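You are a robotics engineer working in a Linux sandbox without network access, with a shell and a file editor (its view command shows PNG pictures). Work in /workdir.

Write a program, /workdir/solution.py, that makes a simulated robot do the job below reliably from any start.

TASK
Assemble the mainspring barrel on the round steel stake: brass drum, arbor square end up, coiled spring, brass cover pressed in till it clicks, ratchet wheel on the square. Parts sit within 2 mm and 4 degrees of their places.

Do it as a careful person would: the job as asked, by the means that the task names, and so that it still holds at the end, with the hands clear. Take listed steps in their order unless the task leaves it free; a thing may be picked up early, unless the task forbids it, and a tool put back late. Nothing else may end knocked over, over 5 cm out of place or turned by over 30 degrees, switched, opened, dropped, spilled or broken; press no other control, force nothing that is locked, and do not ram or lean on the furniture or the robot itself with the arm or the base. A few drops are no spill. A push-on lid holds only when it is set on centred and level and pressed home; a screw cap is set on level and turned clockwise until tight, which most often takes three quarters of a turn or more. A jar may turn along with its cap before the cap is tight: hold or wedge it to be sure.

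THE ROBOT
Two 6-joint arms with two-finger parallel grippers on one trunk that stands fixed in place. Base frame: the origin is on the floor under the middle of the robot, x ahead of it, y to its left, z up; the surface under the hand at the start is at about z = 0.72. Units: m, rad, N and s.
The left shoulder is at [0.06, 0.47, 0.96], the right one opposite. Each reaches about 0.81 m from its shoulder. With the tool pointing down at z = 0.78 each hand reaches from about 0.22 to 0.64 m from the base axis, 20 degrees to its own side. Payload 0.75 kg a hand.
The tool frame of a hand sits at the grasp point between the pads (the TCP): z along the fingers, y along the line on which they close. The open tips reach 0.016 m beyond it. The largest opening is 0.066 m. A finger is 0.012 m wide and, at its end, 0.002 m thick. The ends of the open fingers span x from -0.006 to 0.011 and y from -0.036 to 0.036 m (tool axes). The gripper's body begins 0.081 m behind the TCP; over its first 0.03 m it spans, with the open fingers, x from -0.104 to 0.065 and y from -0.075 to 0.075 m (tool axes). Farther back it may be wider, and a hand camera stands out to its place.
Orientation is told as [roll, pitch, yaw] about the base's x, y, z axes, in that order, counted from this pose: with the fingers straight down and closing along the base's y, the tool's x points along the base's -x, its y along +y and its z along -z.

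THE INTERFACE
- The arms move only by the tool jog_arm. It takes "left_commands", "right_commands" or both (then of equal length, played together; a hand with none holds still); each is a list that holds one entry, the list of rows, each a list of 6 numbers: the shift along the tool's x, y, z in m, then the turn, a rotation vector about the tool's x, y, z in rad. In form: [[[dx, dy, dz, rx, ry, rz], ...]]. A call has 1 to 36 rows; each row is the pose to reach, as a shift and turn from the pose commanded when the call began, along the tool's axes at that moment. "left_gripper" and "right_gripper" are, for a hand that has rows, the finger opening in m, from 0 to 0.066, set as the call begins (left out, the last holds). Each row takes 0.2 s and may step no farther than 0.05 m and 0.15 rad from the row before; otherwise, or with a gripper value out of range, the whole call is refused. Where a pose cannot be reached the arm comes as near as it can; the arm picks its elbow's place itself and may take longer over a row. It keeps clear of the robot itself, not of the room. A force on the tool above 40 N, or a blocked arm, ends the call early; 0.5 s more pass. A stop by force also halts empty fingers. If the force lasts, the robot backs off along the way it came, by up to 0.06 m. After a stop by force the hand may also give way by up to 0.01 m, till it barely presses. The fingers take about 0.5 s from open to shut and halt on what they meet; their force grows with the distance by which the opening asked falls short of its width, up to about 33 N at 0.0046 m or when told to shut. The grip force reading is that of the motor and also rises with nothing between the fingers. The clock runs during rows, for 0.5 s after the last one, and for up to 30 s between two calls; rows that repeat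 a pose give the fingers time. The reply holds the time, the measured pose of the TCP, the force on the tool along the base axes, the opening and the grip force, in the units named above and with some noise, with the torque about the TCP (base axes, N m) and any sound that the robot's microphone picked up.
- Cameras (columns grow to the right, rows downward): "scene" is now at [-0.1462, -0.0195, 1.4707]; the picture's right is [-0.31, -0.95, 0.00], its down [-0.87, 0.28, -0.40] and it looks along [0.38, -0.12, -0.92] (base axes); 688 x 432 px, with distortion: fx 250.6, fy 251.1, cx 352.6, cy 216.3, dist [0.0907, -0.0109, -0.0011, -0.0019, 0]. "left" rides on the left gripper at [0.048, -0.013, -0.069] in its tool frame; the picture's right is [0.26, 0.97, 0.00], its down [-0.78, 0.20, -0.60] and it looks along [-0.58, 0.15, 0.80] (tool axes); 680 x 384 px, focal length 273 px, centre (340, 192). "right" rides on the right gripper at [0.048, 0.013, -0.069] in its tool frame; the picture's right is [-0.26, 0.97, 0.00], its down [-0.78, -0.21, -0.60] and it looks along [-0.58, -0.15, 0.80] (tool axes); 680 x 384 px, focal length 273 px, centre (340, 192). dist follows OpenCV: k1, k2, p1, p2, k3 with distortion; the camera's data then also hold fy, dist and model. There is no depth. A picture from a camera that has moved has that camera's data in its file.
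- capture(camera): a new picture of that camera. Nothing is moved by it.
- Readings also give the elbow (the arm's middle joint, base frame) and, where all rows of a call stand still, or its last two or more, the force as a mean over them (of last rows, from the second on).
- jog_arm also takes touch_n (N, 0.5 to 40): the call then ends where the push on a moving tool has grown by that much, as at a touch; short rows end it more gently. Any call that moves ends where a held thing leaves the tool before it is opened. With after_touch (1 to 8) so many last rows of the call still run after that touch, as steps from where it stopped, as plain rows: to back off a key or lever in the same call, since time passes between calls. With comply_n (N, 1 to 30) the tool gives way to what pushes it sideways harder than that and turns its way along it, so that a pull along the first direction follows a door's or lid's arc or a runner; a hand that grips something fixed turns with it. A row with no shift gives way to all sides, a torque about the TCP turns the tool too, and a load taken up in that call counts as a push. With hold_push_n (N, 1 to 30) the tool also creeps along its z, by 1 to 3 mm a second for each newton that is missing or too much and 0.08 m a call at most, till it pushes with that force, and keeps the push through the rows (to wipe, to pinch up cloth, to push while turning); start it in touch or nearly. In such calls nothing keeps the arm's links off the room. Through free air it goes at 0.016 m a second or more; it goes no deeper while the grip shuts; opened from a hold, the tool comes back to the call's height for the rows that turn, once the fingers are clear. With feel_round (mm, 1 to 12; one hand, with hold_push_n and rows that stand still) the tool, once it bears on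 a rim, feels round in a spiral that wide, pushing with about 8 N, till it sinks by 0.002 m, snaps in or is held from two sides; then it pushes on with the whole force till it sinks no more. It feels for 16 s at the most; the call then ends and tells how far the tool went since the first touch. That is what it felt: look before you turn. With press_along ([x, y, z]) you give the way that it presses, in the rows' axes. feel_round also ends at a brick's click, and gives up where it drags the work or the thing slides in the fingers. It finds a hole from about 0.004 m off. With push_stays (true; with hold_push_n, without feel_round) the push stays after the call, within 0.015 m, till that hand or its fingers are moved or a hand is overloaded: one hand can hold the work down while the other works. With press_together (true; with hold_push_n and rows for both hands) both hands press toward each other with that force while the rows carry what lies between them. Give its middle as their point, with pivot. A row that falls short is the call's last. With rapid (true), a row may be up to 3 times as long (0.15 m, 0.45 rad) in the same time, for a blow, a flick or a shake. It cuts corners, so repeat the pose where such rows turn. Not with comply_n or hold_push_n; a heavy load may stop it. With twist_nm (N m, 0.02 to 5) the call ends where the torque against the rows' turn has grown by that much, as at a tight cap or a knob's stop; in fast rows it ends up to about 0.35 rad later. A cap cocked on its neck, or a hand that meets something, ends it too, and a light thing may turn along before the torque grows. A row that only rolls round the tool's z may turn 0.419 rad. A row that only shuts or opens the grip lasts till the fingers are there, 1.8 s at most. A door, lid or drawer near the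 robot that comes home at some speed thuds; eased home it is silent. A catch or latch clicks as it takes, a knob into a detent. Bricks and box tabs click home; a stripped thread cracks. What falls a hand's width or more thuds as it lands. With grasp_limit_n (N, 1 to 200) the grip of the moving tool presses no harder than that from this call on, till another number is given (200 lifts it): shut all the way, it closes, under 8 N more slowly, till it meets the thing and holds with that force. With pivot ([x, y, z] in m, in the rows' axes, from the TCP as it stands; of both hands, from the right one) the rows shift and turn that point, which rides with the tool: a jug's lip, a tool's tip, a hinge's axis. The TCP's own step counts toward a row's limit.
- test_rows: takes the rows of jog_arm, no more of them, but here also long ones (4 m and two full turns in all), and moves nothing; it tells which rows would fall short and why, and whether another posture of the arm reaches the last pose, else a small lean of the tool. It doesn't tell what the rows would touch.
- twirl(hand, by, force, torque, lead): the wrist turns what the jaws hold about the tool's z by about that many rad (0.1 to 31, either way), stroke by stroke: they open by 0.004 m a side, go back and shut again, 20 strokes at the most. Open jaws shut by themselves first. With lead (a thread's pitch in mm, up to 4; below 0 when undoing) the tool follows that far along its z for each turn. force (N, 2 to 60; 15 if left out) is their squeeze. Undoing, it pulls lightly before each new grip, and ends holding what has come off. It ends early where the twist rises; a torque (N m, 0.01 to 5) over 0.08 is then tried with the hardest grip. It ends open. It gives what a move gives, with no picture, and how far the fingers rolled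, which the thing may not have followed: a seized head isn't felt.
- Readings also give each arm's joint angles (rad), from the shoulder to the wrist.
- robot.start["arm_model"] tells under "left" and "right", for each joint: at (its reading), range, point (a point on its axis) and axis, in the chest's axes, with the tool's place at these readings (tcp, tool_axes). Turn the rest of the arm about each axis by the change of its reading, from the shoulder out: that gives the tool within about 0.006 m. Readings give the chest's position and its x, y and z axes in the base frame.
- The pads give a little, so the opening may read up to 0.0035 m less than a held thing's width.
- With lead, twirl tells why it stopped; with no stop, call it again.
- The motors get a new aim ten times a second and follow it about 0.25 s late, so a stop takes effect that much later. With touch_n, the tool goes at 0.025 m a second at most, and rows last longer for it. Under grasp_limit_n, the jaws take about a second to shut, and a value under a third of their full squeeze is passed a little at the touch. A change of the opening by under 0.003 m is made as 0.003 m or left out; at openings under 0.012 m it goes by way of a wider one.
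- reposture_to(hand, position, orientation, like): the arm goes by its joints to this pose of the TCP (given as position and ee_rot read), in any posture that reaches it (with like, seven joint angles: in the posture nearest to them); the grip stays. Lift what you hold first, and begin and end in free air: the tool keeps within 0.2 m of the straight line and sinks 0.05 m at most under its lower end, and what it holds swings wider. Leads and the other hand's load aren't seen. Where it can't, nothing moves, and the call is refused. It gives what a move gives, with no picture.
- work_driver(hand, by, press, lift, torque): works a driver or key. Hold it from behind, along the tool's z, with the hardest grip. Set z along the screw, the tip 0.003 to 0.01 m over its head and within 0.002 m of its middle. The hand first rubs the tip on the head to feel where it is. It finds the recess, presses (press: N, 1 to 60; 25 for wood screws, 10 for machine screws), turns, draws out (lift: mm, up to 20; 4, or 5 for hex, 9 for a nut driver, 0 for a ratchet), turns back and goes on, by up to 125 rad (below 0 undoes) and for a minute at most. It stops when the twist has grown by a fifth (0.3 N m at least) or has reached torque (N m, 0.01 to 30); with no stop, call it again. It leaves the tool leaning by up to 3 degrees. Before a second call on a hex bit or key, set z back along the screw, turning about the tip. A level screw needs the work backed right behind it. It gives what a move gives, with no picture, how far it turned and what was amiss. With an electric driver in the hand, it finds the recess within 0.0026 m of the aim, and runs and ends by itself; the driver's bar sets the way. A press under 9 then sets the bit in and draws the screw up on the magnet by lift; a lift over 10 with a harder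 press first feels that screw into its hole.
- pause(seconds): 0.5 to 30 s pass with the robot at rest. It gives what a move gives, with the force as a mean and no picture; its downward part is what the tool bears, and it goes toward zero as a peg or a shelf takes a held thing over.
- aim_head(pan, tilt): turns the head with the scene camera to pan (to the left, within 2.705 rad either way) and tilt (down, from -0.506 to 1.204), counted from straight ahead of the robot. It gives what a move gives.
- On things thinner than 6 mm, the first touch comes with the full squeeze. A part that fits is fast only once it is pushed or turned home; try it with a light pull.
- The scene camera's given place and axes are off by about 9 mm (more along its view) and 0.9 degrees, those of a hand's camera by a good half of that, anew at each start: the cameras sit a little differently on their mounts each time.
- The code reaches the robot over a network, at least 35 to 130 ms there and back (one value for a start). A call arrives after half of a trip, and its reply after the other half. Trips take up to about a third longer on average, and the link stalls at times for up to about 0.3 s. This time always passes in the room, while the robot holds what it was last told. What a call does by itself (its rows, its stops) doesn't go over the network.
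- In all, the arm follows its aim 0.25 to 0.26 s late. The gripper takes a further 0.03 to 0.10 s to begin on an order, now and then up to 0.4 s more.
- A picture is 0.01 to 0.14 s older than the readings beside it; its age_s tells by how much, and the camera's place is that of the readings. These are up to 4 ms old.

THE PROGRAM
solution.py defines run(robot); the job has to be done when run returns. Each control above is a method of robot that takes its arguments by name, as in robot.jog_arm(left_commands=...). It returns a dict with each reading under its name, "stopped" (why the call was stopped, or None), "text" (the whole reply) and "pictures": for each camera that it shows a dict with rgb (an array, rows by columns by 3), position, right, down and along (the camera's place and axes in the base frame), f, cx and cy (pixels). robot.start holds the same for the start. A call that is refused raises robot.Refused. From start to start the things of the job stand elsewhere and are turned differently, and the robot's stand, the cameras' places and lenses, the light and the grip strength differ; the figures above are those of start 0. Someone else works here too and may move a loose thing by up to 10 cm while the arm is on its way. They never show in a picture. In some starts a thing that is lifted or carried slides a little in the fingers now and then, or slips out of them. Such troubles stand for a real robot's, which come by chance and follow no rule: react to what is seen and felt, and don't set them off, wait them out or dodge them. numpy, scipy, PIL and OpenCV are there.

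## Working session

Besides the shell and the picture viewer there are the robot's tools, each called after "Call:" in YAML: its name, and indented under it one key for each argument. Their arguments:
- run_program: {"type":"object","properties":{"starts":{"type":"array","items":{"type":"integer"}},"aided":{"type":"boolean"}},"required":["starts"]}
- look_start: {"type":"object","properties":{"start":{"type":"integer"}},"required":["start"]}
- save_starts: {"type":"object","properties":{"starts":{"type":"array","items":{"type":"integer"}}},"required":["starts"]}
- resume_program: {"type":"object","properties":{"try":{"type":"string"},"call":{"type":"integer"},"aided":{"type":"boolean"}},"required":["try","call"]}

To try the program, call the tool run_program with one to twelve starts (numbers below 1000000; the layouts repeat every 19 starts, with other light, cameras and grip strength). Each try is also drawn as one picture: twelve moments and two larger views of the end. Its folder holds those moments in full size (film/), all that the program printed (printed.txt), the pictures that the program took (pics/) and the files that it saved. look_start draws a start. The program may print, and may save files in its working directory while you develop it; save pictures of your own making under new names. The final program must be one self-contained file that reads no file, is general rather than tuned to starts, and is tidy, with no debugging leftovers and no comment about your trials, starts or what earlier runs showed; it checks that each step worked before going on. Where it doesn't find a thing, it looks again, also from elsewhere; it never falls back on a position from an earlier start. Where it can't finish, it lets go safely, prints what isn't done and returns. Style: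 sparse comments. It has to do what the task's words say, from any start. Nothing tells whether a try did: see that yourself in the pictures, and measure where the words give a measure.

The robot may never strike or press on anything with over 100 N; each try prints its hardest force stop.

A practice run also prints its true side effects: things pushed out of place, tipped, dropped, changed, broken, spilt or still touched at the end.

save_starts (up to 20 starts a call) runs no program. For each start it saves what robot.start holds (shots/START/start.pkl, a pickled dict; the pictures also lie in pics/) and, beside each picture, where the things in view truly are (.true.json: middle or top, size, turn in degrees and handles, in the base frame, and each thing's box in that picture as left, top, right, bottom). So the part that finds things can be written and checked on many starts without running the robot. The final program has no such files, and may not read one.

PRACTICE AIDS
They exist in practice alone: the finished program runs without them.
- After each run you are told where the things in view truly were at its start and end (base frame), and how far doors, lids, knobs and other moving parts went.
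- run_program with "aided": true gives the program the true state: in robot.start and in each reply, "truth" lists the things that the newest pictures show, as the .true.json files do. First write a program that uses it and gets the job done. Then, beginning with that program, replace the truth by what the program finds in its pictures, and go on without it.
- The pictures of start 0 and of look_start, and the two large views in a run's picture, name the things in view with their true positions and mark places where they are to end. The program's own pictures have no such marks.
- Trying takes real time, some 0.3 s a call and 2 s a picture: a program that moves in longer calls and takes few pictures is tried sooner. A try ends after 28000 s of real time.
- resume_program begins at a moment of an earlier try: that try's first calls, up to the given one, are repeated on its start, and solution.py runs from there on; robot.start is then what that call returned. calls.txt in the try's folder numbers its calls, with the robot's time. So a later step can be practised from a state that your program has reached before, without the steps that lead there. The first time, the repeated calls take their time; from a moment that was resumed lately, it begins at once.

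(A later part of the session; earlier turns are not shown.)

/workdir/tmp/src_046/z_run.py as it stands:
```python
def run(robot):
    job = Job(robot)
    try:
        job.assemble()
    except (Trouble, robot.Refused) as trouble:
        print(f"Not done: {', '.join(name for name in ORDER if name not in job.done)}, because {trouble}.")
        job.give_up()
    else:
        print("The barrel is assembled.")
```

```bash
cd /workdir; cat src/b3_view.py src/g_survey.py src/f_plan.py
```

```text
# Finding shapes in the pictures of the hand cameras

COLOUR_AXES = np.array([[0.33, 0.34, 0.33], [0.9, -0.9, 0.0], [0.4, 0.4, -0.8]], np.float32)


def sample(image, uv):
    uv = np.asarray(uv, np.float32).reshape(len(uv), -1, 2)
    return cv2.remap(image, uv, None, cv2.INTER_LINEAR, borderMode=cv2.BORDER_CONSTANT)


def camera_pose(picture):
    axes = np.c_[picture["right"], picture["down"], picture["along"]]
    return pose(proper(axes), 1000 * np.array(picture["position"]))


def camera_matrix(picture):
    fx, fy = picture["f"], picture.get("fy", picture["f"])
    return np.array([[fx, 0, picture["cx"] - 0.5], [0, fy, picture["cy"] - 0.5], [0, 0, 1]])


def slopes(image):
    return [cv2.Scharr(image, cv2.CV_32F, dx, 1 - dx, scale=1 / 32) for dx in (1, 0)]


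class View:
    """A picture in which shapes are looked for. Poses are in the camera's frame."""

    def __init__(self, picture):
        self.rgb = picture["rgb"].astype(np.float32)
        self.K, self.f = camera_matrix(picture), picture["f"]
        self.levels = [cv2.GaussianBlur(self.rgb, (0, 0), 0.55) @ COLOUR_AXES.T]
        for _ in range(2):
            self.levels.append(cv2.pyrDown(self.levels[-1]))
        self.gx, self.gy = slopes(self.levels[0])
        self.free = np.zeros(self.rgb.shape[:2], np.uint8)
        self.free[3:-3, 3:-3] = 1

    def softened(self, blur):
        new = copy.copy(self)
        new.levels = [cv2.GaussianBlur(level, (0, 0), blur / 2 ** i) for i, level in enumerate(self.levels)]
        new.gx, new.gy = slopes(new.levels[0])
        return new

    def project(self, P):
        return P[..., :2] / np.maximum(P[..., 2:], 1.0) * self.f + self.K[:2, 2]

    def hull(self, P):
        out = np.zeros_like(self.free)
        uv = np.clip(self.project(P), -3000, 3000)
        return cv2.fillConvexPoly(out, cv2.convexHull(np.round(uv).astype(np.int32)), 1)

    def silhouette(self, shape, T):
        out = np.zeros_like(self.free)
        for face in shape.faces:
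            a, b = (np.round(self.project(apply(T, circle(*corner)))).astype(np.int32) for corner in face)
            for quad in np.stack([a, b, np.roll(b, 1, 0), np.roll(a, 1, 0)], 1):
                cv2.fillConvexPoly(out, cv2.convexHull(quad), 1)
        for half, low, high in shape.boxes:
            out |= self.hull(apply(T, np.vstack([square(half, low), square(half, high)])))
        return out

    def without(self, mask, margin=2):
        new = copy.copy(self)
        new.free = self.free & (1 - cv2.dilate(mask, np.ones((2 * margin + 1,) * 2, np.uint8)))
        return new

    def outline(self, shape, T, gap=2.0):
        """The shape's edge points that are in plain view, and the share of all that they make up."""
        depth = apply(T, shape.corners().mean(0))[2]
        P, ways = shape.edges(inv(T)[:3, 3], gap * max(depth, 30) / self.f)
        if not len(P):
            return P, ways, 0.0
        free = sample(self.free, self.project(apply(T, P))).ravel() > 0
        return P[free], ways[free], free.mean()

    def crossings(self, T, P, ways, reach):
        """For each edge point: its place and normal in the picture, and the picture's edges along that normal."""
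        X = apply(T, P)
        uv = self.project(X)
        t = unit(self.project(X + 0.1 * ways @ T[:3, :3].T) - uv + 1e-9)
        n = t[:, ::-1] * [-1, 1]
        s = np.arange(-np.ceil(reach) - 1, np.ceil(reach) + 1.01, 0.5)
        at = uv[:, None] + s[:, None] * n[:, None]
        gx, gy = (sum(sample(g, at + k * t[:, None]) for k in (-1, 0, 1)) / 3 for g in (self.gx, self.gy))
        across, along = (np.linalg.norm(gx * d[:, None, :1] + gy * d[:, None, 1:], axis=2) for d in (n, t))
        before, peak, after = across[:, :-4], across[:, 2:-2], across[:, 4:]
        crest = (peak >= across[:, 1:-3]) & (peak > across[:, 3:-1])
        offset = s[2:-2] + np.clip(0.5 * (before - after) / np.minimum(before - 2 * peak + after, -1e-3), -0.6, 0.6)
        along = along[:, 2:-2]
        strength = crest * np.maximum(peak ** 2 - 3 * along ** 2, 0) / (peak ** 2 + along ** 2 + 25)
        return X, n, offset, strength

    def score(self, shape, T):
        P, ways, share = self.outline(shape, T)
        if len(P) < 12:
            return 0.0
        _, _, offset, strength = self.crossings(T, P, ways, 1)
        return float((strength * np.exp(-0.5 * (offset / 0.6) ** 2)).max(1).mean() * min(1, 0.7 + share))

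    def fit(self, shape, T, prior, spreads=(2.0, 1.4, 1.0, 0.7, 0.5, 0.4)):
        """Moves the shape till its edges lie on the picture's."""
        for i, spread in enumerate(spreads):
            if i % 3 == 0:
                P, ways, _ = self.outline(shape, T)
            if len(P) < 12:
                break
            X, n, offset, strength = self.crossings(T, P, ways, 2.2 * spread)
            pull = np.c_[n, -(n * X[:, :2]).sum(1) / X[:, 2]] * (self.f / X[:, 2:]) @ T[:3, :3]
            J = np.c_[pull, np.cross(P - prior.pivot, pull)]
            error, stiffness = prior.pull(T)
            x = np.zeros(6)
            for _ in range(3):
                w = strength * np.exp(-0.5 * ((offset - (J @ x)[:, None]) / spread) ** 2)
                w /= (w.sum(1, keepdims=True) + 0.15) * max(1.0, spread) ** 2
                x = np.linalg.solve(J.T * w.sum(1) @ J + stiffness, J.T @ (w * offset).sum(1) - stiffness @ error)
            T = T @ prior.step(x)
        return T

    def settle(self, shape, T, prior):
        """The best of several fits, begun around T. Returns its score and pose."""
        def rated(T):
            return self.score(shape, T) * prior.credit(T), T

        kept = best(rated(self.fit(shape, T, p, (3.0, 2.2, 1.6, 1.2, 0.8, 0.5))) for p in (prior, prior.untiltable()))
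        tilt = min(prior.tilt, 0.05)
        for _ in range(2):
            before, T = kept
            pivot = apply(T, prior.pivot)
            nudges = [shifted(T, pivot * s * min(0.03, prior.along / pivot[2])) for s in (-1, 1)]
            nudges += [T @ prior.step(s * tilt * np.eye(6)[i]) for i in (3, 4) for s in (-1, 1) if tilt > 0.015]
            for N in nudges:
                kept = best([kept, rated(self.fit(shape, N, prior, (1.4, 0.9, 0.6)))])
            if kept[0] < before + 0.02:
                break
        return rated(self.fit(shape, kept[1], prior, (0.6, 0.5, 0.4)))

    def shake(self, shape, kept, prior, enough):
        """Fits anew from all round a scored pose, since one ring of a shape may have taken another's place."""
        for nudge in np.random.default_rng(0).normal(size=(80, 6)) * [1.5, 1.5, 5, 0.06, 0.06, 0]:
            if kept[0] < enough:
                T = self.fit(shape, kept[1] @ prior.step(nudge), prior, (2.2, 1.6, 1.2, 0.8, 0.6, 0.5))
                kept = best([kept, (self.score(shape, T) * prior.credit(T), T)])
        return kept

    def candidates(self, shape, T, reach, depth_error, spins=(0.0,), count=4):
        """The likeliest poses of the shape on the plane of T, within reach of it."""
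        corners = shape.corners()
        middle = corners[:, 2].mean()
        grain = np.hypot(corners[:, 0], corners[:, 1]).max() / 20
        height = inv(T)[2, 3] - middle
        tile = min(2 * reach, 0.25 * height)
        steps = int(np.ceil(reach / tile - 0.5))
        scales = 1 + 0.05 * np.arange(-round(30 * depth_error / height), round(30 * depth_error / height) + 1)
        found = []
        for x, y in tile * (np.mgrid[-steps:steps + 1, -steps:steps + 1].reshape(2, -1).T):
            if np.hypot(x, y) < reach + 0.7 * tile:
                found += self.search_tile(shape, T @ pose(p=(x, y, 0)), middle, tile, grain, scales, spins)
        kept = []
        for _, C in sorted(found, key=lambda f: -f[0]):
            spot = self.project(apply(C, UP * middle))
            if len(kept) < count and all(np.linalg.norm(spot - s) > 3 * grain * self.f / C[2, 3] for s, _ in kept):
                kept.append((spot, C))
        return [C for _, C in kept]

    def search_tile(self, shape, T, middle, tile, grain, scales, spins):
        eye, centre = inv(T)[:3, 3], apply(T, UP * middle)
        spot = self.project(centre)
        margin = 0.5 * tile * self.f / max(centre[2], 1)
        if centre[2] < 30 or np.any(spot < -margin) or np.any(spot > np.add(self.free.shape[::-1], margin)) \
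                or np.hypot(eye[0], eye[1]) > 2.2 * (eye[2] - middle):
            return []
        templates = []
        for spin in spins:
            P, ways = (v @ spun(spin)[:3, :3].T for v in shape.edges(apply(spun(-spin), eye), 1.5 * grain))
            a, b = ((eye + (X - eye) * (middle - eye[2]) / (X[:, 2:] - eye[2]))[:, :2] for X in (P, P + 0.1 * ways))
            twice = 2 * np.arctan2(*(b - a).T[::-1])
            templates += [(spin, s, a * s / grain, -np.cos(twice), -np.sin(twice)) for s in scales]
        shift = int(tile / grain / 2) + 2
        half = int(max(np.abs(t[2]).max() for t in templates)) + 2
        size = 2 * (half + shift) + 1
        plane = np.array([[grain, 0, -grain * (half + shift)], [0, grain, -grain * (half + shift)], [0, 0, 1]])
        H = self.K @ np.c_[T[:3, :2], centre] @ plane
        level = int(np.clip(np.log2(grain * self.f / centre[2]) + 0.5, 0, 2))
        flags = cv2.INTER_LINEAR | cv2.WARP_INVERSE_MAP
        shrink = np.diag([0.5 ** level, 0.5 ** level, 1])
        top = cv2.warpPerspective(self.levels[level], shrink @ H, (size, size), flags=flags)
        free = cv2.erode(cv2.warpPerspective(self.free, H, (size, size), flags=flags), np.ones((3, 3), np.uint8))
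        if free.mean() < 0.15:
            return []
        gx, gy = slopes(cv2.GaussianBlur(top, (0, 0), 0.5))
        xx, yy, xy = (gx * gx).sum(2), (gy * gy).sum(2), (gx * gy).sum(2)
        plus, cross = (free * m / (xx + yy + 36) for m in (xx - yy, 2 * xy))
        found = []
        for spin, s, uv, cos, sin in templates:
            u, v = np.round(uv + half).astype(int).T
            response = 0
            for field, weights in ((plus, cos), (cross, sin)):
                kernel = np.zeros((2 * half + 1,) * 2, np.float32)
                np.add.at(kernel, (v, u), weights / len(u))
                response = response + cv2.matchTemplate(field, kernel, cv2.TM_CCORR)
            _, value, _, at = cv2.minMaxLoc(response)
            C = T @ pose(p=np.r_[(np.array(at) - shift) * grain, 0]) @ spun(spin)
            found.append((value, shifted(C, apply(C, UP * middle) * (1 / s - 1))))
        return found


class Prior:
    """A pose as expected, and by how much it may be off: across, along its z, in tilt and in spin."""

    def __init__(self, T, across, along, tilt, spin=1e-4, height=0.0):
        self.T, self.along, self.tilt, self.pivot = T, along, tilt, UP * height
        self.stiffness = np.diag(1 / np.array([across, across, along, tilt, tilt, spin]) ** 2)

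    def step(self, x):
        R = rot(x[3:])
        return pose(R, x[:3] + self.pivot - R @ self.pivot)

    def pull(self, T):
        shift = (apply(T, self.pivot) - apply(self.T, self.pivot)) @ T[:3, :3]
        axis = self.T[:3, 2] @ T[:3, :3]
        return np.r_[shift, axis[1], -axis[0], 0], self.stiffness

    def credit(self, T):
        error, stiffness = self.pull(T)
        return 1 / (1 + (error @ stiffness @ error / 30) ** 2)

    def untiltable(self):
        new = copy.copy(self)
        new.stiffness = self.stiffness * [1, 1, 1, 300, 300, 1]
        return new


def recognise(view, name, shape, T, reach, depth, tilt, leans=NOTHING):
    """Looks for a thing near a pose, also tipped by the leans. Returns the fit, over 1 if good, and the pose."""
    middle, wide = shape.corners()[:, 2].mean(), reach > 20
    if name == "spring":
        view = view.softened(1.0)
    spins = {"arbor": YAWS[:12], "toppled arbor": YAWS}.get(name, YAWS[:1]) if wide else YAWS[:1]
    plain = TOOTHLESS.get(name, shape)
    starts = view.candidates(plain, T, reach, depth, spins, 4 if wide else 2) + [T]
    for way in circle(0.15, 0, 6) if shape is SHAPES["arbor"] and wide else leans:
        tipped = T @ lifted(middle) @ pose(rot(way)) @ lifted(-middle)
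        starts += view.candidates(plain, tipped, reach, depth, spins[::2], 2)
    if len(leans):
        starts = [view.fit(plain, C, Prior(C, 8, depth, tilt, height=middle)) for C in starts]
        starts = sorted(starts, key=lambda C: -view.score(plain, C))[:5]
    if name in TOOTHLESS and wide:
        starts = [view.settle(plain, C, Prior(C, 8, depth, tilt, height=middle))[1] for C in starts]
        starts = [C @ spun(k * np.pi / 36) for C in starts for k in range(3)]
    spin = 0.1 if name in KEYED else 1e-4
    score, T, start = best((*view.settle(shape, C, Prior(C, 8, depth, tilt, spin, middle)), C) for C in starts)
    if wide and name != "spring" and score > 0.2:
        prior = Prior(pose(start[:3, :3], T[:3, 3]), 8, 1.5 * depth, tilt, spin, middle)
        score, T = view.shake(shape, (score, T), prior, 0.54)
    if name in TOOTHLESS:
        hole, T = best((view.score(SQUARE_HOLE, U), U) for U in (T @ spun(k * np.pi / 12) for k in range(-2, 4)))
        score += hole
    D.show(view, [(shape, T)], f"{name} {score:.2f}")  #dev
    return score / SEEN[name], T
# The overview from the head camera

TABLE = 720.0
WOOD = np.array([0.15, -0.002, 6.26])
# A thing's radius and middle height; its tint against the table's (red over blue, green, lightness) and its spread.
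Look = namedtuple("Look", "radius height tint spread")
LOOKS = {
    "stake": Look(42, 16, (-0.155, -0.007, -0.3), (0.06, 0.014, 0.35)),
    "drum": Look(28, 11, (0.21, 0.036, -0.45), (0.09, 0.022, 0.5)),
    "spring": Look(22, 8, (-0.235, -0.033, -0.9), (0.08, 0.025, 0.4)),
    "arbor": Look(35, 12, (-0.03, -0.025, -0.45), (0.07, 0.013, 0.3)),
    "cover": Look(22, 2, (0.04, 0.038, -0.13), (0.07, 0.014, 0.4)),
    "ratchet": Look(16, 3, (-0.13, -0.005, -0.2), (0.06, 0.014, 0.4)),
}
LOOKS.update({"toppled " + name: LOOKS[name]._replace(height=10) for name in HUBBED})
LOOKS["toppled arbor"] = LOOKS["ratchet"]._replace(radius=8, height=10)


def tints(rgb):
    red, green, blue = np.moveaxis(rgb, -1, 0)
    total = red + green + blue + 30
    return np.stack([(red - blue) / total, (green - (red + blue) / 2) / total, np.log(total)], -1)


def blue_share(view, points):
    uv = view.project(points)
    free = sample(view.free, uv).ravel() > 0
    return (free & (tints(sample(view.rgb, uv))[:, 0, 0] < 0.02)).sum() / max(free.sum(), 1)


def ring_mean(image, inner, outer):
    """Around each pixel. Complex values are directions at twice their angle, and count as far as they point outward."""
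    span = np.arange(-int(outer) - 1, int(outer) + 2)
    z = span + 1j * span[:, None]
    kernel = 1.0 * (np.abs(z) >= inner) * (np.abs(z) <= outer)
    kernel = kernel / kernel.sum() * (np.exp(2j * np.angle(z)) if np.iscomplexobj(image) else 1)
    return cv2.filter2D(image.real, -1, kernel.real) + cv2.filter2D(image.imag, -1, kernel.imag)


class Survey:
    """The head camera's picture as a map of the table."""

    CELL = 2.0

    def __init__(self, picture):
        camera = camera_pose(picture)
        self.eye = camera[:3, 3]
        x, y = np.mgrid[190:760:self.CELL, -500:500:self.CELL]
        self.grid = np.dstack([x, y, np.full_like(x, TABLE)])
        rays = (self.grid - self.eye).reshape(-1, 3) @ camera[:3, :3]
        distortion = np.array(picture.get("dist", np.zeros(5)), float)
        uv = cv2.projectPoints(rays, np.zeros(3), np.zeros(3), camera_matrix(picture), distortion)[0]
        top = sample(picture["rgb"].astype(np.float32), uv.reshape(*x.shape, 2))
        gx, gy = slopes(cv2.GaussianBlur(top @ COLOUR_AXES.T, (0, 0), 1.0))
        self.edges = ((gx + 1j * gy) ** 2).sum(2) / ((gx ** 2 + gy ** 2).sum(2) + 9)
        self.tint = tints(top)
        # Glare and cast change the bright wood more than they change the things on it.
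        wood = np.median(self.tint[(x > 300) & (x < 600) & (np.abs(y) < 300)], axis=0)
        self.tint -= WOOD + (wood - WOOD) * [0.7, 0.5, 0.7]
        self.handy = np.clip((720 - np.maximum(x + 60, np.hypot(x - 60, np.abs(y) - 470))) / 60, 0.05, 1)

    def find(self, look, doubted):
        """The likeliest place of a thing. Doubted holds the middles and radii of areas that count less."""
        alike = np.exp(-0.5 * (((self.tint - look.tint) / look.spread) ** 2).sum(2)).astype(np.float32)
        r = look.radius / self.CELL
        inside, around = ring_mean(alike, 0, r), ring_mean(alike, 1.1 * r + 2, 1.1 * r + 8)
        response = np.maximum(inside - 1.5 * around, 0.3 * inside)
        response *= self.handy * ring_mean(self.edges, 0.85 * r - 0.7, 1.15 * r + 0.7)
        feet = self.grid + (self.eye - self.grid) * [1, 1, 0] * look.height / (self.eye[2] - TABLE)
        for point, radius in doubted:
            response[apart(np.moveaxis(feet, -1, 0), point) < radius] *= 0.2
        self.peak, self.response, self.feet = response.max(), response, feet  #dev
        return feet.reshape(-1, 3)[response.argmax()]
# Choosing postures

CLEAR = 92.0


def planned_hold(hand, name, *places):
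    """How to hold a part for work at these places: near the tips' low corner, leaning so that the camera is over it."""
    far = max(apart(hand.chain.shoulder, T[:3, 3]) for T in places)
    lean = np.interp(far, (610, 690), (0.45, 0.62))
    return inv(pose(rot([0, lean, 0]), (23.5 if name == "toppled arbor" else -2.5, 0, PARTS[name].grasp)))


def stance(yaw, point, held):
    """The hand's pose that has a part, held like this, upright at a point."""
    R = swing(held[:3, 2], UP)
    R = rot(UP * (yaw - heading(R))) @ R
    return pose(R, point - R @ held[:3, 3])


def strain(q):
    """How badly a posture suits fine work: stretched, near a joint's end, or with a wrist that can flop."""
    excess = [0.9 - q[2], 0.8 - q[4], q[4] - 1.9, abs(q[5]) - 2.5, abs(q[3]) - 1.0, 0.25 - abs(q[3])]
    return np.sum((np.maximum(excess, 0) * [6, 4, 5, 6, 2, 2]) ** 2)


def clearance(frame, opening, obstacles):
    """How near the fingers and the gripper's body come to the points."""
    x, y, z = apply(inv(frame), obstacles).T
    fingers = np.max([np.abs(x) - 5 - 0.35 * z, np.abs(y) - opening / 2 - 2 - 0.42 * z, opening / 2 - np.abs(y), -z], 0)
    body = np.max([97 - z, x - 106, -63 - x, np.abs(y) - 75], 0)
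    return np.minimum(fingers, body).min(initial=99)


def effort(hand, frames, obstacles, opening):
    """The cost of work at these poses. The last of them is the lowest."""
    joints = [hand.joints_for(frame) for frame in frames]
    if any(q is None for q in joints) or np.ptp(joints, axis=0).max() > 2:
        return np.inf
    crowding = (max(0.0, 20 - clearance(frames[-1], opening, obstacles)) / 5) ** 2
    return max(strain(q) for q in joints) + 0.05 * np.abs(joints[0] - hand.q).sum() + crowding
```

```bash
cd /workdir; cat src/h_job.py src/z_run.py
```

```text
# The job

class Job:
    """Keeps where the things are, and takes the parts to the stake one by one."""

    def __init__(self, robot):
        self.robot = robot
        self.hands = self.fitter, self.helper = [Hand(robot, side) for side in ("left", "right")]
        self.places = {}
        self.seats = {"stake": np.eye(4)}
        self.doubted = {name: [] for name in LOOKS}
        self.sighted, self.handled = set(), set()
        self.survey_error = np.zeros(3)
        self.stake_yaw = None
        self.footprints = []
        self.done = []
        self.setbacks = 0

    # Finding things

    def survey(self, names):
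        for hand in self.hands:
            hand.park()
        self.robot.aim_head(pan=0.25 * np.sin(2.0 * self.setbacks), tilt=0.95)
        table = Survey(self.robot.capture(camera="scene")["pictures"]["scene"])
        for name in names:
            others = [(T[:3, 3], 25 + 0.5 * LOOKS[n].radius)
                      for n, T in self.places.items() if n != name and n in LOOKS]
            look = LOOKS["drum"]._replace(height=38) if name == "stake" and "drum" in self.seats else LOOKS[name]
            spot = table.find(look, [(p - self.survey_error, r) for p, r in self.doubted[name] + others])
            self.sighted.discard(name)
            self.places[name] = pose(p=spot + self.survey_error + UP * 10 * (name == "arbor"))
            D.log("survey", name, self.places[name][:3, 3], table.peak, D.truth(name))  #dev

    def shape(self, name):
        if name == "stake":
            return Group([(SHAPES[n], T) for n, T in self.seats.items()])
        return SHAPES["arbor in block" if name == "arbor" and name not in self.handled else name]

    def obstacles(self, *without):
        return np.vstack([apply(T, self.shape(n).corners()) for n, T in self.places.items() if n not in without])

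    def refind(self, hand, view, name, reach, depth, tilt, least=1.0, guise=None, leans=NOTHING):
        """Updates a thing's place from a picture, where it may show in another guise. Tells whether it was there."""
        guise, place = guise or name, self.places[name]
        if len(leans):
            place = pose(p=place[:3, 3] + 10 * UP)
        elif guise == "spring" or guise.startswith("toppled"):
            tilt = 0.002
        fit, T = recognise(view, guise, self.shape(guise), inv(hand.camera) @ place, reach, depth, tilt, leans)
        if guise == "arbor":
            fit = min(fit, view.score(ARBOR_OVER_BLOCK, T) / 0.18)
        if guise in HUBBED and reach > 20:
            fit = min(fit, view.score(SHAPES[guise + " hub"], T) / 0.08)
        spot = apply(hand.camera, T[:3, 3])
        # A look-alike of another size seems to hover, or to be sunk in the table.
        mistaken = abs(spot[2] - place[2, 3]) > 25
        if reach > 60:
            mistaken |= any(apart(spot, U[:3, 3]) < 25 for n, U in self.places.items() if n not in (name, "block"))
        if name.split()[-1] in self.handled and apart(spot, self.places["stake"][:3, 3]) < 20:
            mistaken |= spot[2] < self.places["stake"][2, 3] + PARTS[name.split()[-1]].seat - 8
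            mistaken |= "cover" in name and blue_share(view, apply(T, circle(16, 2.6))) > 0.5
        if fit > least and not mistaken:
            if upright(hand.camera @ T):
                hand.level(T)
            del self.places[name]
            self.places[guise] = hand.camera @ T
        D.log("refind", guise, fit, mistaken, "d", (hand.camera @ T - place)[:3, 3], "sag", np.degrees(rotvec(hand.sag[:3, :3])), "at", (hand.camera @ T)[:3, 3])  #dev
        return fit > least and not mistaken

    def seek(self, hand, view, name):
        """Looks for a thing far and wide. One that has been in the fingers may lie either way up, or aslant."""
        part, spot = name.split()[-1], self.places[name][:3, 3]
        guises, faint = [part], name == "stake" and self.done or name == "arbor" and name in self.handled
        searches = [(45, 10, 0.85 if faint else 0.9 if part == "ratchet" else 1.0, NOTHING), (130, 10, 1.45, NOTHING)]
        if part in self.handled and spot[2] < TABLE + 100:
            guises += ["toppled " + part] * (part in TOPPLED)
            searches += [(45, 20, 1.2, LEANS)] * (part != "arbor")
            gap = apart(spot, self.places["stake"][:3, 3])
            if gap < 100:
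                self.refind(hand, view, "stake", 30, 10, 0.07)
            if gap < 200 and spot[2] < self.places["stake"][2, 3] + 32:
                stack = apply(inv(hand.camera) @ self.places["stake"], self.shape("stake").corners())
                view = view.without(view.hull(stack))
        for reach, depth, least, leans in searches:
            for guise in guises:
                if self.refind(hand, view, name, reach, depth, 0.07, least, guise, leans):
                    self.sighted.add(guise)
                    if guise != name:
                        raise Trouble(f"the {part} lies another way up")
                    return
        raise Lost(name)

    def hold_at_stake(self):
        return self.fitter.held if self.fitter.cargo else planned_hold(self.fitter, "cover", self.places["stake"])

    def beside_stake(self, yaw):
        """The fitting hand's pose from which it sees the stake past its part."""
        hand = self.fitter
        gap = 18 + LOOKS[hand.cargo].radius + 8 * (self.setbacks % 3) if hand.cargo else 20
        aside = rot(UP * yaw) @ [0.8, -0.6 * hand.outward, 0] * gap
        return stance(yaw, self.places["stake"][:3, 3] + aside + UP * CLEAR, self.hold_at_stake())

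    def plan_stake_yaw(self):
        hand, stake = self.fitter, self.places["stake"]
        name, held, yaws = hand.cargo or "drum", self.hold_at_stake(), YAWS
        if name == "ratchet":
            yaws = heading(stake @ self.seats["arbor"]) - heading(stance(0, UP, held) @ held) + YAWS[::12]
        self.stake_yaw = self.choose_yaw(
            hand, "stake", lambda y: [self.beside_stake(y), stance(y, stake[:3, 3] + UP * PARTS[name].seat, held)],
            self.obstacles("stake", name), PARTS[name].width + 14, yaws, self.stake_yaw)

    def inspect(self):
        """Looks at the stake from just beside its axis. Returns the fit and the pose on the stake of each part."""
        hand = self.fitter
        for again in range(4):
            spot = self.places["stake"][:3, 3]
            planned = self.stake_yaw is not None and hand.joints_for(self.beside_stake(self.stake_yaw)) is not None
            if again or hand.cargo or not planned:
                self.plan_stake_yaw()
            hand.travel(self.beside_stake(self.stake_yaw), None if hand.cargo else 66)
            view = hand.look_past_cargo()
            self.seek(hand, view, "stake")
            if apart(spot, self.places["stake"][:3, 3]) < 15:
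                break
        found = {name: self.fit_on_stake(view, name) for name in self.seats if name != "spring"}
        stake = found.pop("stake")[1]
        found = {name: (fit, inv(stake) @ T) for name, (fit, T) in found.items()}
        if "spring" in self.seats:
            drum = stake @ self.seats["drum"]
            coil, rim = (blue_share(view, apply(drum, circle(r, z, 48))) for r, z in ((16, 18.7), (25, 23.2)))
            found["spring"] = 1.5 * coil, lifted(PARTS["spring"].seat if rim < 0.05 else RIM - 3)
        self.places["stake"] = hand.camera @ stake
        for name, (fit, S) in found.items():
            D.log("  seat", name, fit, S[:3, 3], "tilt", np.degrees(S[:2, 2]), "spin", np.degrees(heading(self.places["stake"] @ S)), D.truth(name))  #dev
            if fit > 1 and apart(S[:3, 3], (0, 0)) < 2:
                self.seats[name] = pose(S[:3, :3], np.r_[S[:2, 3], PARTS[name].seat])
        D.show(view, [(self.shape("stake"), inv(hand.camera) @ self.places["stake"])], "stack")  #dev
        return found

    def fit_on_stake(self, view, name):
        screens = [(SHAPES[n], inv(self.seats[name]) @ T) for n, T in self.seats.items() if n != name]
        T = inv(self.fitter.camera) @ self.places["stake"] @ self.seats[name]
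        spin = 0.1 if name in KEYED else 1e-4
        if name == "arbor":
            prior = Prior(T, 0.2, 0.1, 0.04, spin, 12)
        else:
            prior = Prior(T, 1, 0.2 if name == "stake" else 2, 5e-4, spin)
        score, T = view.settle(Group([(SHAPES[name], np.eye(4))], screens), T, prior)
        return score / (0.2 if name == "ratchet" else 0.28), T

    def take_bearings(self):
        """Finds the stake, and from two sights of it how the fitting hand is turned against its readings."""
        hand, guess = self.fitter, self.places["stake"][:3, 3]
        self.inspect()
        error = (self.places["stake"][:3, 3] - guess) * [1, 1, 0]
        if np.linalg.norm(error) < 45:
            self.survey_error = self.survey_error + error
            self.places.update({n: shifted(T, error) for n, T in self.places.items() if n != "stake"})
        sights = []
        for way in (-1, 1):
            spot = self.places["stake"][:3, 3] + UP * CLEAR + way * 25 * hand.frame[:3, 1]
            hand.glide(stance(self.stake_yaw, spot, self.hold_at_stake()))
            if self.refind(hand, hand.look(), "stake", 12, 3, 0.02):
                sights.append(complex(*(hand.frame - self.places["stake"])[:2, 3]))
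                sights.append(complex(*hand.frame[:2, 3]))
        if len(sights) == 4:
            turn = np.angle((sights[3] - sights[1]) / (sights[2] - sights[0]))
            hand.sag = hand.sag @ pose(rot(hand.frame[2, :3] * turn))
            hand.sags = [(hand.q, hand.sag)]
            D.log("yaw error", np.degrees(turn))  #dev

    # Fetching

    def choose_yaw(self, hand, name, frames_at, obstacles, opening, yaws=YAWS, so_far=None, extra=lambda yaw: 0.0):
        """The best way to turn the hand at a thing, for the poses that go with it."""
        options = []
        for yaw in yaws:
            cost = effort(hand, frames_at(yaw), obstacles, opening)
            if cost < np.inf:
                cost += extra(yaw) - (so_far is not None and abs(wrap(yaw - so_far)) < 0.1)
                options.append((cost + 0.5 * self.setbacks * (1 + np.sin(3 * yaw + 2 * self.setbacks)), yaw))
        for cost, yaw in sorted(options):
            high, low = frames_at(yaw)
            if cost < np.inf and hand.reaches([high, shifted(low, -15 * UP)]):
                D.log("yaw", hand.side, yaw, "cost", cost, hand.joints_for(low))  #dev
                return yaw
        raise Misfit("no pose of the hand reaches there") if hand.cargo else Lost(name)

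    def square_cost(self, yaw, held):
        """The effort of setting the ratchet wheel on the arbor's square, if it is picked up at this yaw."""
        stake = self.places["stake"]
        yaw += heading(stake @ self.seats["arbor"]) - heading(self.places["ratchet"])
        points = [stake[:3, 3] + UP * z for z in (CLEAR, PARTS["ratchet"].seat)]
        return min(effort(self.fitter, [stance(yaw + turn, p, held) for p in points], NOTHING, 0)
                   for turn in YAWS[::12])

    def lift_clear(self, name):
        """Takes a part that leans on something, or lies hard by it, across its whole width to a bare spot."""
        on_stake = apart(self.places[name][:3, 3], self.places["stake"][:3, 3]) < 15
        if "arbor" in name or on_stake or any(hand.cargo for hand in self.hands):
            return
        obstacles, opening, options = self.obstacles(name), min(66, 2 * LOOKS[name].radius + 16), []

        def over(z):
            return stance(yaw, apply(self.places[name], UP * LOOKS[name].height) + UP * z, held)

        for hand, yaw, lean in itertools.product(self.hands, YAWS, (0.15, 0.3, 0.45, 0.6)):
            held = inv(pose(rot([0, lean, 0]), (-1, 0, -2)))
            askew = 100 * (over(0)[:3, 1] @ self.places[name][:3, 2]) ** 2
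            options.append((-effort(hand, [over(CLEAR), over(0)], obstacles, opening) - askew, hand, yaw, held))
        _, hand, yaw, held = best(options)
        D.log("lift clear", hand.side, _, yaw, np.arccos(held[2, 2]), clearance(over(0), opening, obstacles), D.truth(name))  #dev
        (self.helper if hand is self.fitter else self.fitter).park()
        hand.travel(over(CLEAR), 66)
        self.seek(hand, hand.look(), name)
        hand.glide(over(35))
        self.refind(hand, hand.look(), name, 12, 4, 0.04)
        hand.glide(over(20), 4, opening)
        hand.trim(over(15)[:3, 3], (0, 0, 0), 1.5)
        hand.sink(over(-1))
        hand.relax()
        hand.set_grip(0, 6)
        D.log("lift grip", hand.width, (hand.frame - over(0))[:3, 3], D.truth(name))  #dev
        hand.cargo, hand.held = name, held
        if hand.holds():
            hand.rise(TABLE + CLEAR + 15)
            self.put_down(hand, self.free_spot(hand))
            self.places[name] = pose(p=np.r_[self.places[name][:2, 3], TABLE])
        raise Trouble(f"the {name} did not lie free")

    def grasp(self, hand, name):
        part = PARTS[name]
        held = planned_hold(hand, name, self.places[name], self.places["stake" if hand is self.fitter else name])
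        opening = {"cover": 27, "ratchet": 23}.get(name, min(66, part.width + 18))

        def extra(yaw):
            if name == "toppled arbor":
                return 100 * wrap(yaw - heading(self.places[name])) ** 2
            cost = sum(5 * np.cos(yaw - heading(other.frame)) ** 2 for other in self.hands if other.cargo)
            return cost + (self.square_cost(yaw, held) if name == "ratchet" and hand is self.fitter else 0)

        def over(z, yaw):
            return stance(yaw, self.places[name][:3, 3] + UP * z, held)

        yaw = None
        for again in range(4):
            high = max(65, TABLE + CLEAR + 10 - part.grasp - self.places[name][2, 3])
            yaw = self.choose_yaw(
                hand, name, lambda y: [over(high, y), over(0, y)], self.obstacles(name), opening, YAWS, yaw, extra)
            way = np.abs(hand.joints_for(over(high, yaw)) - hand.q).max()
            if again and way < 0.4 and apart(hand.frame[:3, 3], over(0, yaw)[:3, 3]) < 30:
                break
            hand.travel(over(high, yaw), grip=66)
            self.seek(hand, hand.look(), name)
            if not upright(self.places[name]):
                self.lift_clear(name)
        if clearance(over(0, yaw), opening, self.obstacles(name)) < 1:
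            self.lift_clear(name)
        hand.glide(over(part.top + 12 - part.grasp, yaw))
        if not self.refind(hand, hand.look(), name, 12, 4, 0.02):
            raise Lost(name)
        # For a low hold the finger tips go down till they rest on the part's disc, or on the table.
        hover, end = (10, -6) if part.grasp < 6 else (7, 0)
        for give in (4.5, 6, 7.5):
            hand.glide(over(hover, yaw), 4, opening)
            if not self.refind(hand, hand.look(), name, 4, 2, 0.02):
                raise Lost(name)
            hand.trim(over(hover - 4, yaw)[:3, 3], (0, 0, 0), 1.5)
            hand.sink(over(end, yaw), give=give)
            miss = (hand.frame - over(0, yaw))[:3, 3] @ rot(UP * yaw)
            D.log("grasp miss", miss)  #dev
            if np.all(np.abs(miss) < [2.8, 4.5, 2.8]):
                return hand.grip(name, self.places[name])
        raise Trouble(f"the fingers did not get to the {name}")

    def pick(self, hand, name):
        self.grasp(hand, name)
        self.footprints += [T[:2, 3] for n, T in self.places.items() if n in (name, "stake") or name == "drum"]
        if name == "arbor":
            self.places.setdefault("block", self.places[name] @ lifted(-10))
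        self.handled.add(name)
        hand.rise(TABLE + CLEAR)
        hand.look_past_cargo()

    def turn_up(self, name):
        """One hand takes a part that has fallen over, and holds it upright for the other."""
        toppled = "toppled " + name
        self.places.pop(name, None)
        place = self.places[toppled]

        def unfitness(hand):
            hold, yaws = planned_hold(hand, toppled, place), [heading(place)] if name == "arbor" else YAWS[::2]
            ways = [[stance(y, place[:3, 3] + UP * z, hold) for z in (CLEAR, 0)] for y in yaws]
            cost = min(effort(hand, frames, self.obstacles(toppled), 66) for frames in ways)
            return not hand.cargo, cost + 2 * (hand is self.fitter), apart(hand.chain.shoulder, place[:3, 3])

        giver, taker = sorted(self.hands, key=unfitness)
        taker.park()
        if not giver.cargo:
            self.grasp(giver, toppled)
        giver.rise(TABLE + CLEAR)
        held, spot = giver.held @ TOPPLED[name], np.array([350, -40 * giver.outward, TABLE + 320])
        yaw = self.choose_yaw(giver, toppled, lambda y: [stance(y, spot, held)] * 2, NOTHING, 0,
                              extra=lambda y: -3 * stance(y, spot, held)[0, 2])
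        giver.travel(stance(yaw, spot, held))
        self.places[name] = pose(p=spot)
        sags = taker.sags
        try:
            self.grasp(taker, name)
        finally:
            taker.sags = sags
        giver.let_go()
        del self.places[toppled]
        taker.rise(spot[2] + 80)
        giver.park()
        taker.look_past_cargo()

    def free_spot(self, hand):
        """A bare spot for the hand's part, among the places where things have stood and within easy reach."""
        name = hand.cargo
        outline = cv2.convexHull(np.array(self.footprints, np.float32))
        obstacles, options = self.obstacles(name), []
        for x, y in np.mgrid[200:700:20, -300:300:20].reshape(2, -1).T.astype(float):
            spot = np.array([x, y, TABLE])
            faults = [60 - apart(obstacles.T, spot).min(), -cv2.pointPolygonTest(outline, (x, y), True) - 10,
                      apart(self.fitter.chain.shoulder, spot) - 600, apart(hand.chain.shoulder, spot) - 620, 350 - x]
            options.append((np.maximum(faults, 0) @ [0.3, 0.3, 0.05, 0.05, 0.04], spot))

        def ease(spot):
            holds = planned_hold(self.fitter, name, pose(p=spot), self.places["stake"]), hand.held
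            return -sum(min(effort(arm, [stance(yaw, spot, held)], obstacles, 66) for yaw in YAWS[::2])
                        for arm, held in zip((self.fitter, hand), holds))

        return best((ease(spot) - fault, spot) for fault, spot in sorted(options, key=lambda option: option[0])[:30])[1]

    def put_back(self, hand):
        origin = self.places[hand.cargo][:3, 3]
        bare = origin[2] < TABLE + 15 and apart(self.obstacles(hand.cargo).T, origin).min() > 50
        self.put_down(hand, origin if bare and hand.cargo != "arbor" else self.free_spot(hand))

    def put_down(self, hand, spot):
        name = hand.cargo
        D.log("spot", spot)  #dev
        yaw = self.choose_yaw(hand, name, lambda y: [stance(y, spot + UP * z, hand.held) for z in (CLEAR, 0)],
                              self.obstacles(name), PARTS[name].width + 14, so_far=heading(hand.frame))
        hand.travel(stance(yaw, spot + UP * CLEAR, hand.held))
        hand.glide(stance(yaw, spot + UP * 25, hand.held))
        if hand.sink(stance(yaw, spot - UP * 35, hand.held), hand.held[:3, 3]):
            raise Trouble("the table was not felt")
        self.places[name] = hand.frame @ hand.held
        hand.relax()
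        hand.let_go()
        hand.rise(TABLE + CLEAR)

    def fetch(self, name):
        if "toppled " + name in self.places:
            self.turn_up(name)
        elif not self.helper.cargo and name != "arbor":
            far, near = (apart(self.places[name][:3, 3], hand.chain.shoulder) for hand in (self.fitter, self.helper))
            if far > max(660, near):
                self.fitter.park()
                self.pick(self.helper, name)
        if self.helper.cargo:
            self.put_down(self.helper, self.free_spot(self.helper))
        self.helper.park()
        if not self.fitter.cargo:
            self.pick(self.fitter, name)

    # Fitting

    def axis_point(self, name, z):
        """The point, z over the table, on the axis that the part goes onto."""
        stake = self.places["stake"]
        if name in ("cover", "ratchet") and z > 62:
            point = apply(stake @ self.seats["arbor"], UP * PARTS["arbor"].top)
        else:
            point = (stake @ self.seats.get("drum", np.eye(4)))[:3, 3]
        return np.r_[point[:2], stake[2, 3] + z]

    def over_axis(self, z):
        """The fitting hand's pose that has its part on the axis, z over the table."""
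        hand = self.fitter
        frame = stance(self.stake_yaw, self.axis_point(hand.cargo, z), hand.held)
        if hand.cargo == "ratchet":
            turn = wrap(heading(self.places["stake"] @ self.seats["arbor"]) - heading(frame @ hand.held), np.pi / 2)
            frame = stance(self.stake_yaw + turn, self.axis_point(hand.cargo, z), hand.held)
        return frame

    def height(self):
        return (self.fitter.frame @ self.fitter.held - self.places["stake"])[2, 3]

    def state(self, tag):  #dev
        hand = self.fitter  #dev
        D.log(tag, (hand.frame @ hand.held)[:3, 3] - self.axis_point(hand.cargo, 0), "lag", 1000 * (hand.q - hand.aim), hand.reply[hand.side + "_contact_force"])  #dev

    def line_up(self, z, within, offset=np.zeros(3)):
        """Has the part hover on the axis, clear of a height."""
        hand = self.fitter
        hand.glide(self.over_axis(z + 5), step=4)
        if not self.refind(hand, hand.look_past_cargo(), "stake", 6, 1, 0.002, least=0.8):
            raise Trouble("the stake was not seen past the part")
        hand.trim(self.axis_point(hand.cargo, z + 1) + offset, hand.held[:3, 3], within)

    def enter(self, name):
        hand, part = self.fitter, PARTS[name]
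        self.inspect()
        if name == "spring":
            self.line_up(PARTS["arbor"].seat + PARTS["arbor"].top, 1.5)
        elif part.entry < 70:
            hand.glide(self.over_axis(CLEAR - 20))
        for attempt in range(5):
            offset = rot(UP * 2.1 * attempt)[0] * 0.7 * (attempt > 1)
            self.line_up(part.entry, 0.5, offset)
            for stirring in (False, True):
                if stirring:
                    hand.stir(self.axis_point(name, part.entry) + offset, hand.held[:3, 3], 1.5)
                inside = self.over_axis(SPRING_RELEASE if name == "spring" else part.entry - 8)
                hand.sink(shifted(inside, offset), hand.held[:3, 3])
                self.state("stirred" if stirring else "down")  #dev
                if name == "arbor":
                    hand.look_past_cargo()
                if self.height() < part.entry - (4.5 if name == "spring" else 2.5):
                    return
        raise Misfit(f"the {name} did not go in")

    def press(self):
        """Presses ever harder till the cover clicks. If it is cocked on the rim, eases off and stirs it level."""
        hand = self.fitter
        for steps in (6, 9, 12):
            if steps > 6 and not hand.snapped:
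                hand.relax()
                hand.stir(self.axis_point("cover", 0), hand.held[:3, 3], 2.0)
                self.state("eased")  #dev
            for _ in range(steps):
                if hand.snapped or hand.force > 32:
                    break
                step = hand.lean_on(-2.5 * UP, hand.held[:3, 3])
                try:
                    hand.send([hand.aim + step * s for s in (0.33, 0.67, 1)])
                except Trouble:
                    if not hand.snapped:
                        raise
                self.state("press")  #dev

    def seat(self, name):
        hand, part = self.fitter, PARTS[name]
        hand.snapped = False
        for force in (0, 1.5, 2.5):
            if force:
                hand.stir(self.axis_point(name, 0), hand.held[:3, 3], force)
            hand.sink(self.over_axis(SPRING_RELEASE if name == "spring" else part.seat - 5), hand.held[:3, 3])
            self.state("end")  #dev
            if name == "spring" or self.height() < part.seat + (4.5 if name == "cover" else 2.5):
                break
        if name == "cover":
            self.press()
        hand.relax()
        if name == "spring":
            D.log("over rim", hand.lowest() - self.places["stake"][2, 3] - RIM)  #dev
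            hand.inch_up(self.places["stake"][2, 3] + RIM + 0.8)
        if name == "ratchet":
            hand.trim(self.places["stake"][:3, 3], hand.held[:3, 3], 0.4)
            self.state("centred")  #dev
        self.leave_on_stake(name)
        hand.let_go({"arbor": 6, "spring": 3.5}.get(name, 14))
        hand.rise(TABLE + CLEAR)

    def leave_on_stake(self, name):
        turn = heading(inv(self.places["stake"]) @ self.fitter.frame @ self.fitter.held)
        self.seats[name] = spun(turn) @ lifted(PARTS[name].seat)
        del self.places[name]

    def check(self, name):
        """Looks whether a part sits in its place; if not, it counts as loose again."""
        part = PARTS[name]
        for _ in range(2):
            fit, S = self.inspect()[name]
            slack = {"ratchet": 3.5, "cover": 4 if self.fitter.snapped else 1}.get(name, 2.5)
            if fit > 1 and apart(S[:3, 3], (0, 0)) < 2 and S[2, 3] < part.seat + slack:
                return
        del self.seats[name]
        self.places[name] = self.places["stake"] @ (S if fit > 1 else lifted((part.entry + part.seat) / 2))
        raise Trouble(f"the {name} is not in its place")

    def recover(self, trouble):
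        D.log("TROUBLE", repr(trouble))  #dev
        print(f"Trying again, because {trouble}.")
        stopped = any(hand.astray for hand in self.hands)
        for hand in self.hands:
            if hand.cargo and not hand.holds():
                name, spot = hand.cargo, (hand.frame @ hand.held)[:3, 3]
                self.places[name] = pose(p=np.r_[spot[:2], TABLE])
                if hand is self.fitter and name in ORDER and apart(spot, self.places["stake"][:3, 3]) < 25:
                    self.leave_on_stake(name)
                hand.let_go()
            # A stop resets the commanded pose of both arms.
            hand.astray = stopped
            hand.resync()
            hand.rise(TABLE + CLEAR)
        if isinstance(trouble, Lost) and "toppled " + trouble.name not in self.places:
            if trouble.name not in self.sighted or self.setbacks > 3:
                self.doubted[trouble.name] = self.doubted[trouble.name][-2:] + [(self.places[trouble.name][:3, 3], 35)]
            if trouble.name in self.handled and self.setbacks % 4 == 3:
                self.places[trouble.name] = self.places["stake"] @ lifted(RIM - 5)
            else:
                self.survey([trouble.name])
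        for hand in self.hands:
            if hand.cargo and (isinstance(trouble, Misfit) or self.setbacks % 4 == 0):
                self.put_back(hand)

    def persist(self, step, *args):
        trouble = None
        for self.setbacks in range(13):
            try:
                if trouble:
                    self.recover(trouble)
                return step(*args)
            except (Trouble, self.robot.Refused, np.linalg.LinAlgError) as new:
                trouble = new
        raise trouble

    def fit(self, name):
        if name not in self.seats:
            if self.fitter.cargo != name:
                self.fetch(name)
            self.enter(name)
            self.seat(name)
        self.check(name)

    def assemble(self):
        for hand in self.hands:
            self.persist(hand.get_ready)
        self.survey(("stake", "drum", "spring", "arbor", "cover", "ratchet"))
        self.fitter, self.helper = sorted(self.hands, key=lambda hand: sum(
            apart(hand.chain.shoulder, self.places[name][:3, 3]) for name in ("stake", "arbor")))
        self.persist(self.take_bearings)
        for name in ORDER:
            D.log("=====", name)  #dev
            D.checkpoint(self, name)  #dev
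            self.persist(self.fit, name)
            self.done.append(name)
        self.persist(self.fitter.park)

    def give_up(self):
        """Puts down what the hands hold, on a bare spot or else where they are, and takes them away."""
        for hand in self.hands:
            for put in (self.put_back, Hand.set_down, None):
                    hand.resync()
                    hand.rise(TABLE + CLEAR)
                    if not hand.holds():
                        hand.park()
                    elif put:
                        put(hand)
def run(robot):
    job = Job(robot)
    try:
        job.assemble()
    except Exception as trouble:
        D.log("GIVE UP", __import__("traceback").format_exc())  #dev
        job.give_up()
        print(f"Not done: {', '.join(name for name in ORDER if name not in job.done)}, because {trouble}.")
    else:
        print("The barrel is assembled.")
```

```bash
cd /workdir; cat crop.py; ls runs | tail -15; ls runs/057_start202* | head -30; ls runs/057_start202*/pics | head -5; ls runs/057_start202*/ | wc -l
```

```text
import sys,pickle,cv2,numpy as np
# crop.py out scale run:call[:x0,y0,x1,y1] ...
ims=[];C={}
for a in sys.argv[3:]:
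    p=a.split(':'); R=C.setdefault(p[0],None) or pickle.load(open(f'runs/{p[0]}/rec.pkl','rb')); C[p[0]]=R
    im=list(R['log'][int(p[1])-1][2]['pictures'].values())[0]['rgb'][...,::-1]
    x0,y0,x1,y1=map(int,p[2].split(',')) if len(p)>2 else (170,60,510,384)
    im=cv2.resize(im[y0:y1,x0:x1],None,fx=float(sys.argv[2]),fy=float(sys.argv[2]),interpolation=cv2.INTER_CUBIC).copy()
    cv2.putText(im,p[0][4:]+':'+p[1],(2,12),0,.4,(255,0,255)); ims.append(im)
n=int(sys.argv[1]); H=max(i.shape[0] for i in ims); W=max(i.shape[1] for i in ims)
ims=[np.pad(i,((0,H-i.shape[0]),(0,W-i.shape[1]),(0,0))) for i in ims]+[np.zeros((H,W,3),np.uint8)]*(-len(ims)%n)
cv2.imwrite('tmp/s.png',np.vstack([np.hstack(ims[i:i+n]) for i in range(0,len(ims),n)]))
054_start200
055_start193
056_start200
057_start200
057_start202
057_start203
057_start204
057_start205
057_start206
057_start207
057_start208
057_start209
057_start210
057_start211
057_start215
calls.txt
ck_arbor_61.pkl
ck_cover_178.pkl
ck_drum_21.pkl
ck_ratchet_274.pkl
ck_spring_103.pkl
film
film.png
fits.png
log.txt
pics
printed.txt
rec.pkl
solution.py
000_left.json
000_left.png
000_right.json
000_right.png
000_scene.json
14
```

```bash
cd /workdir; grep -n "capture" runs/057_start202/calls.txt | sed -n '/^27[0-9]\|^28\|^29\|^3[0-3]/p' | head -30; python3 crop.py 3 1.2 057_start202:277 057_start202:280 057_start202:290 057_start202:303 057_start202:331 057_start202:334
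```

```text
29:29 41.1 s capture
274:274 443.4 s capture
277:277 451.3 s capture
280:280 454.8 s capture
286:286 468.7 s capture
290:290 477.8 s capture
293:293 481.4 s capture
299:299 495.6 s capture
303:303 505.4 s capture
307:307 518.9 s capture
311:311 528.1 s capture
315:315 541.0 s capture
318:318 546.7 s capture
321:321 556.3 s capture
324:324 562.4 s capture
327:327 571.7 s capture
331:331 580.8 s capture
334:334 585.4 s capture
336:336 586.9 s capture
```

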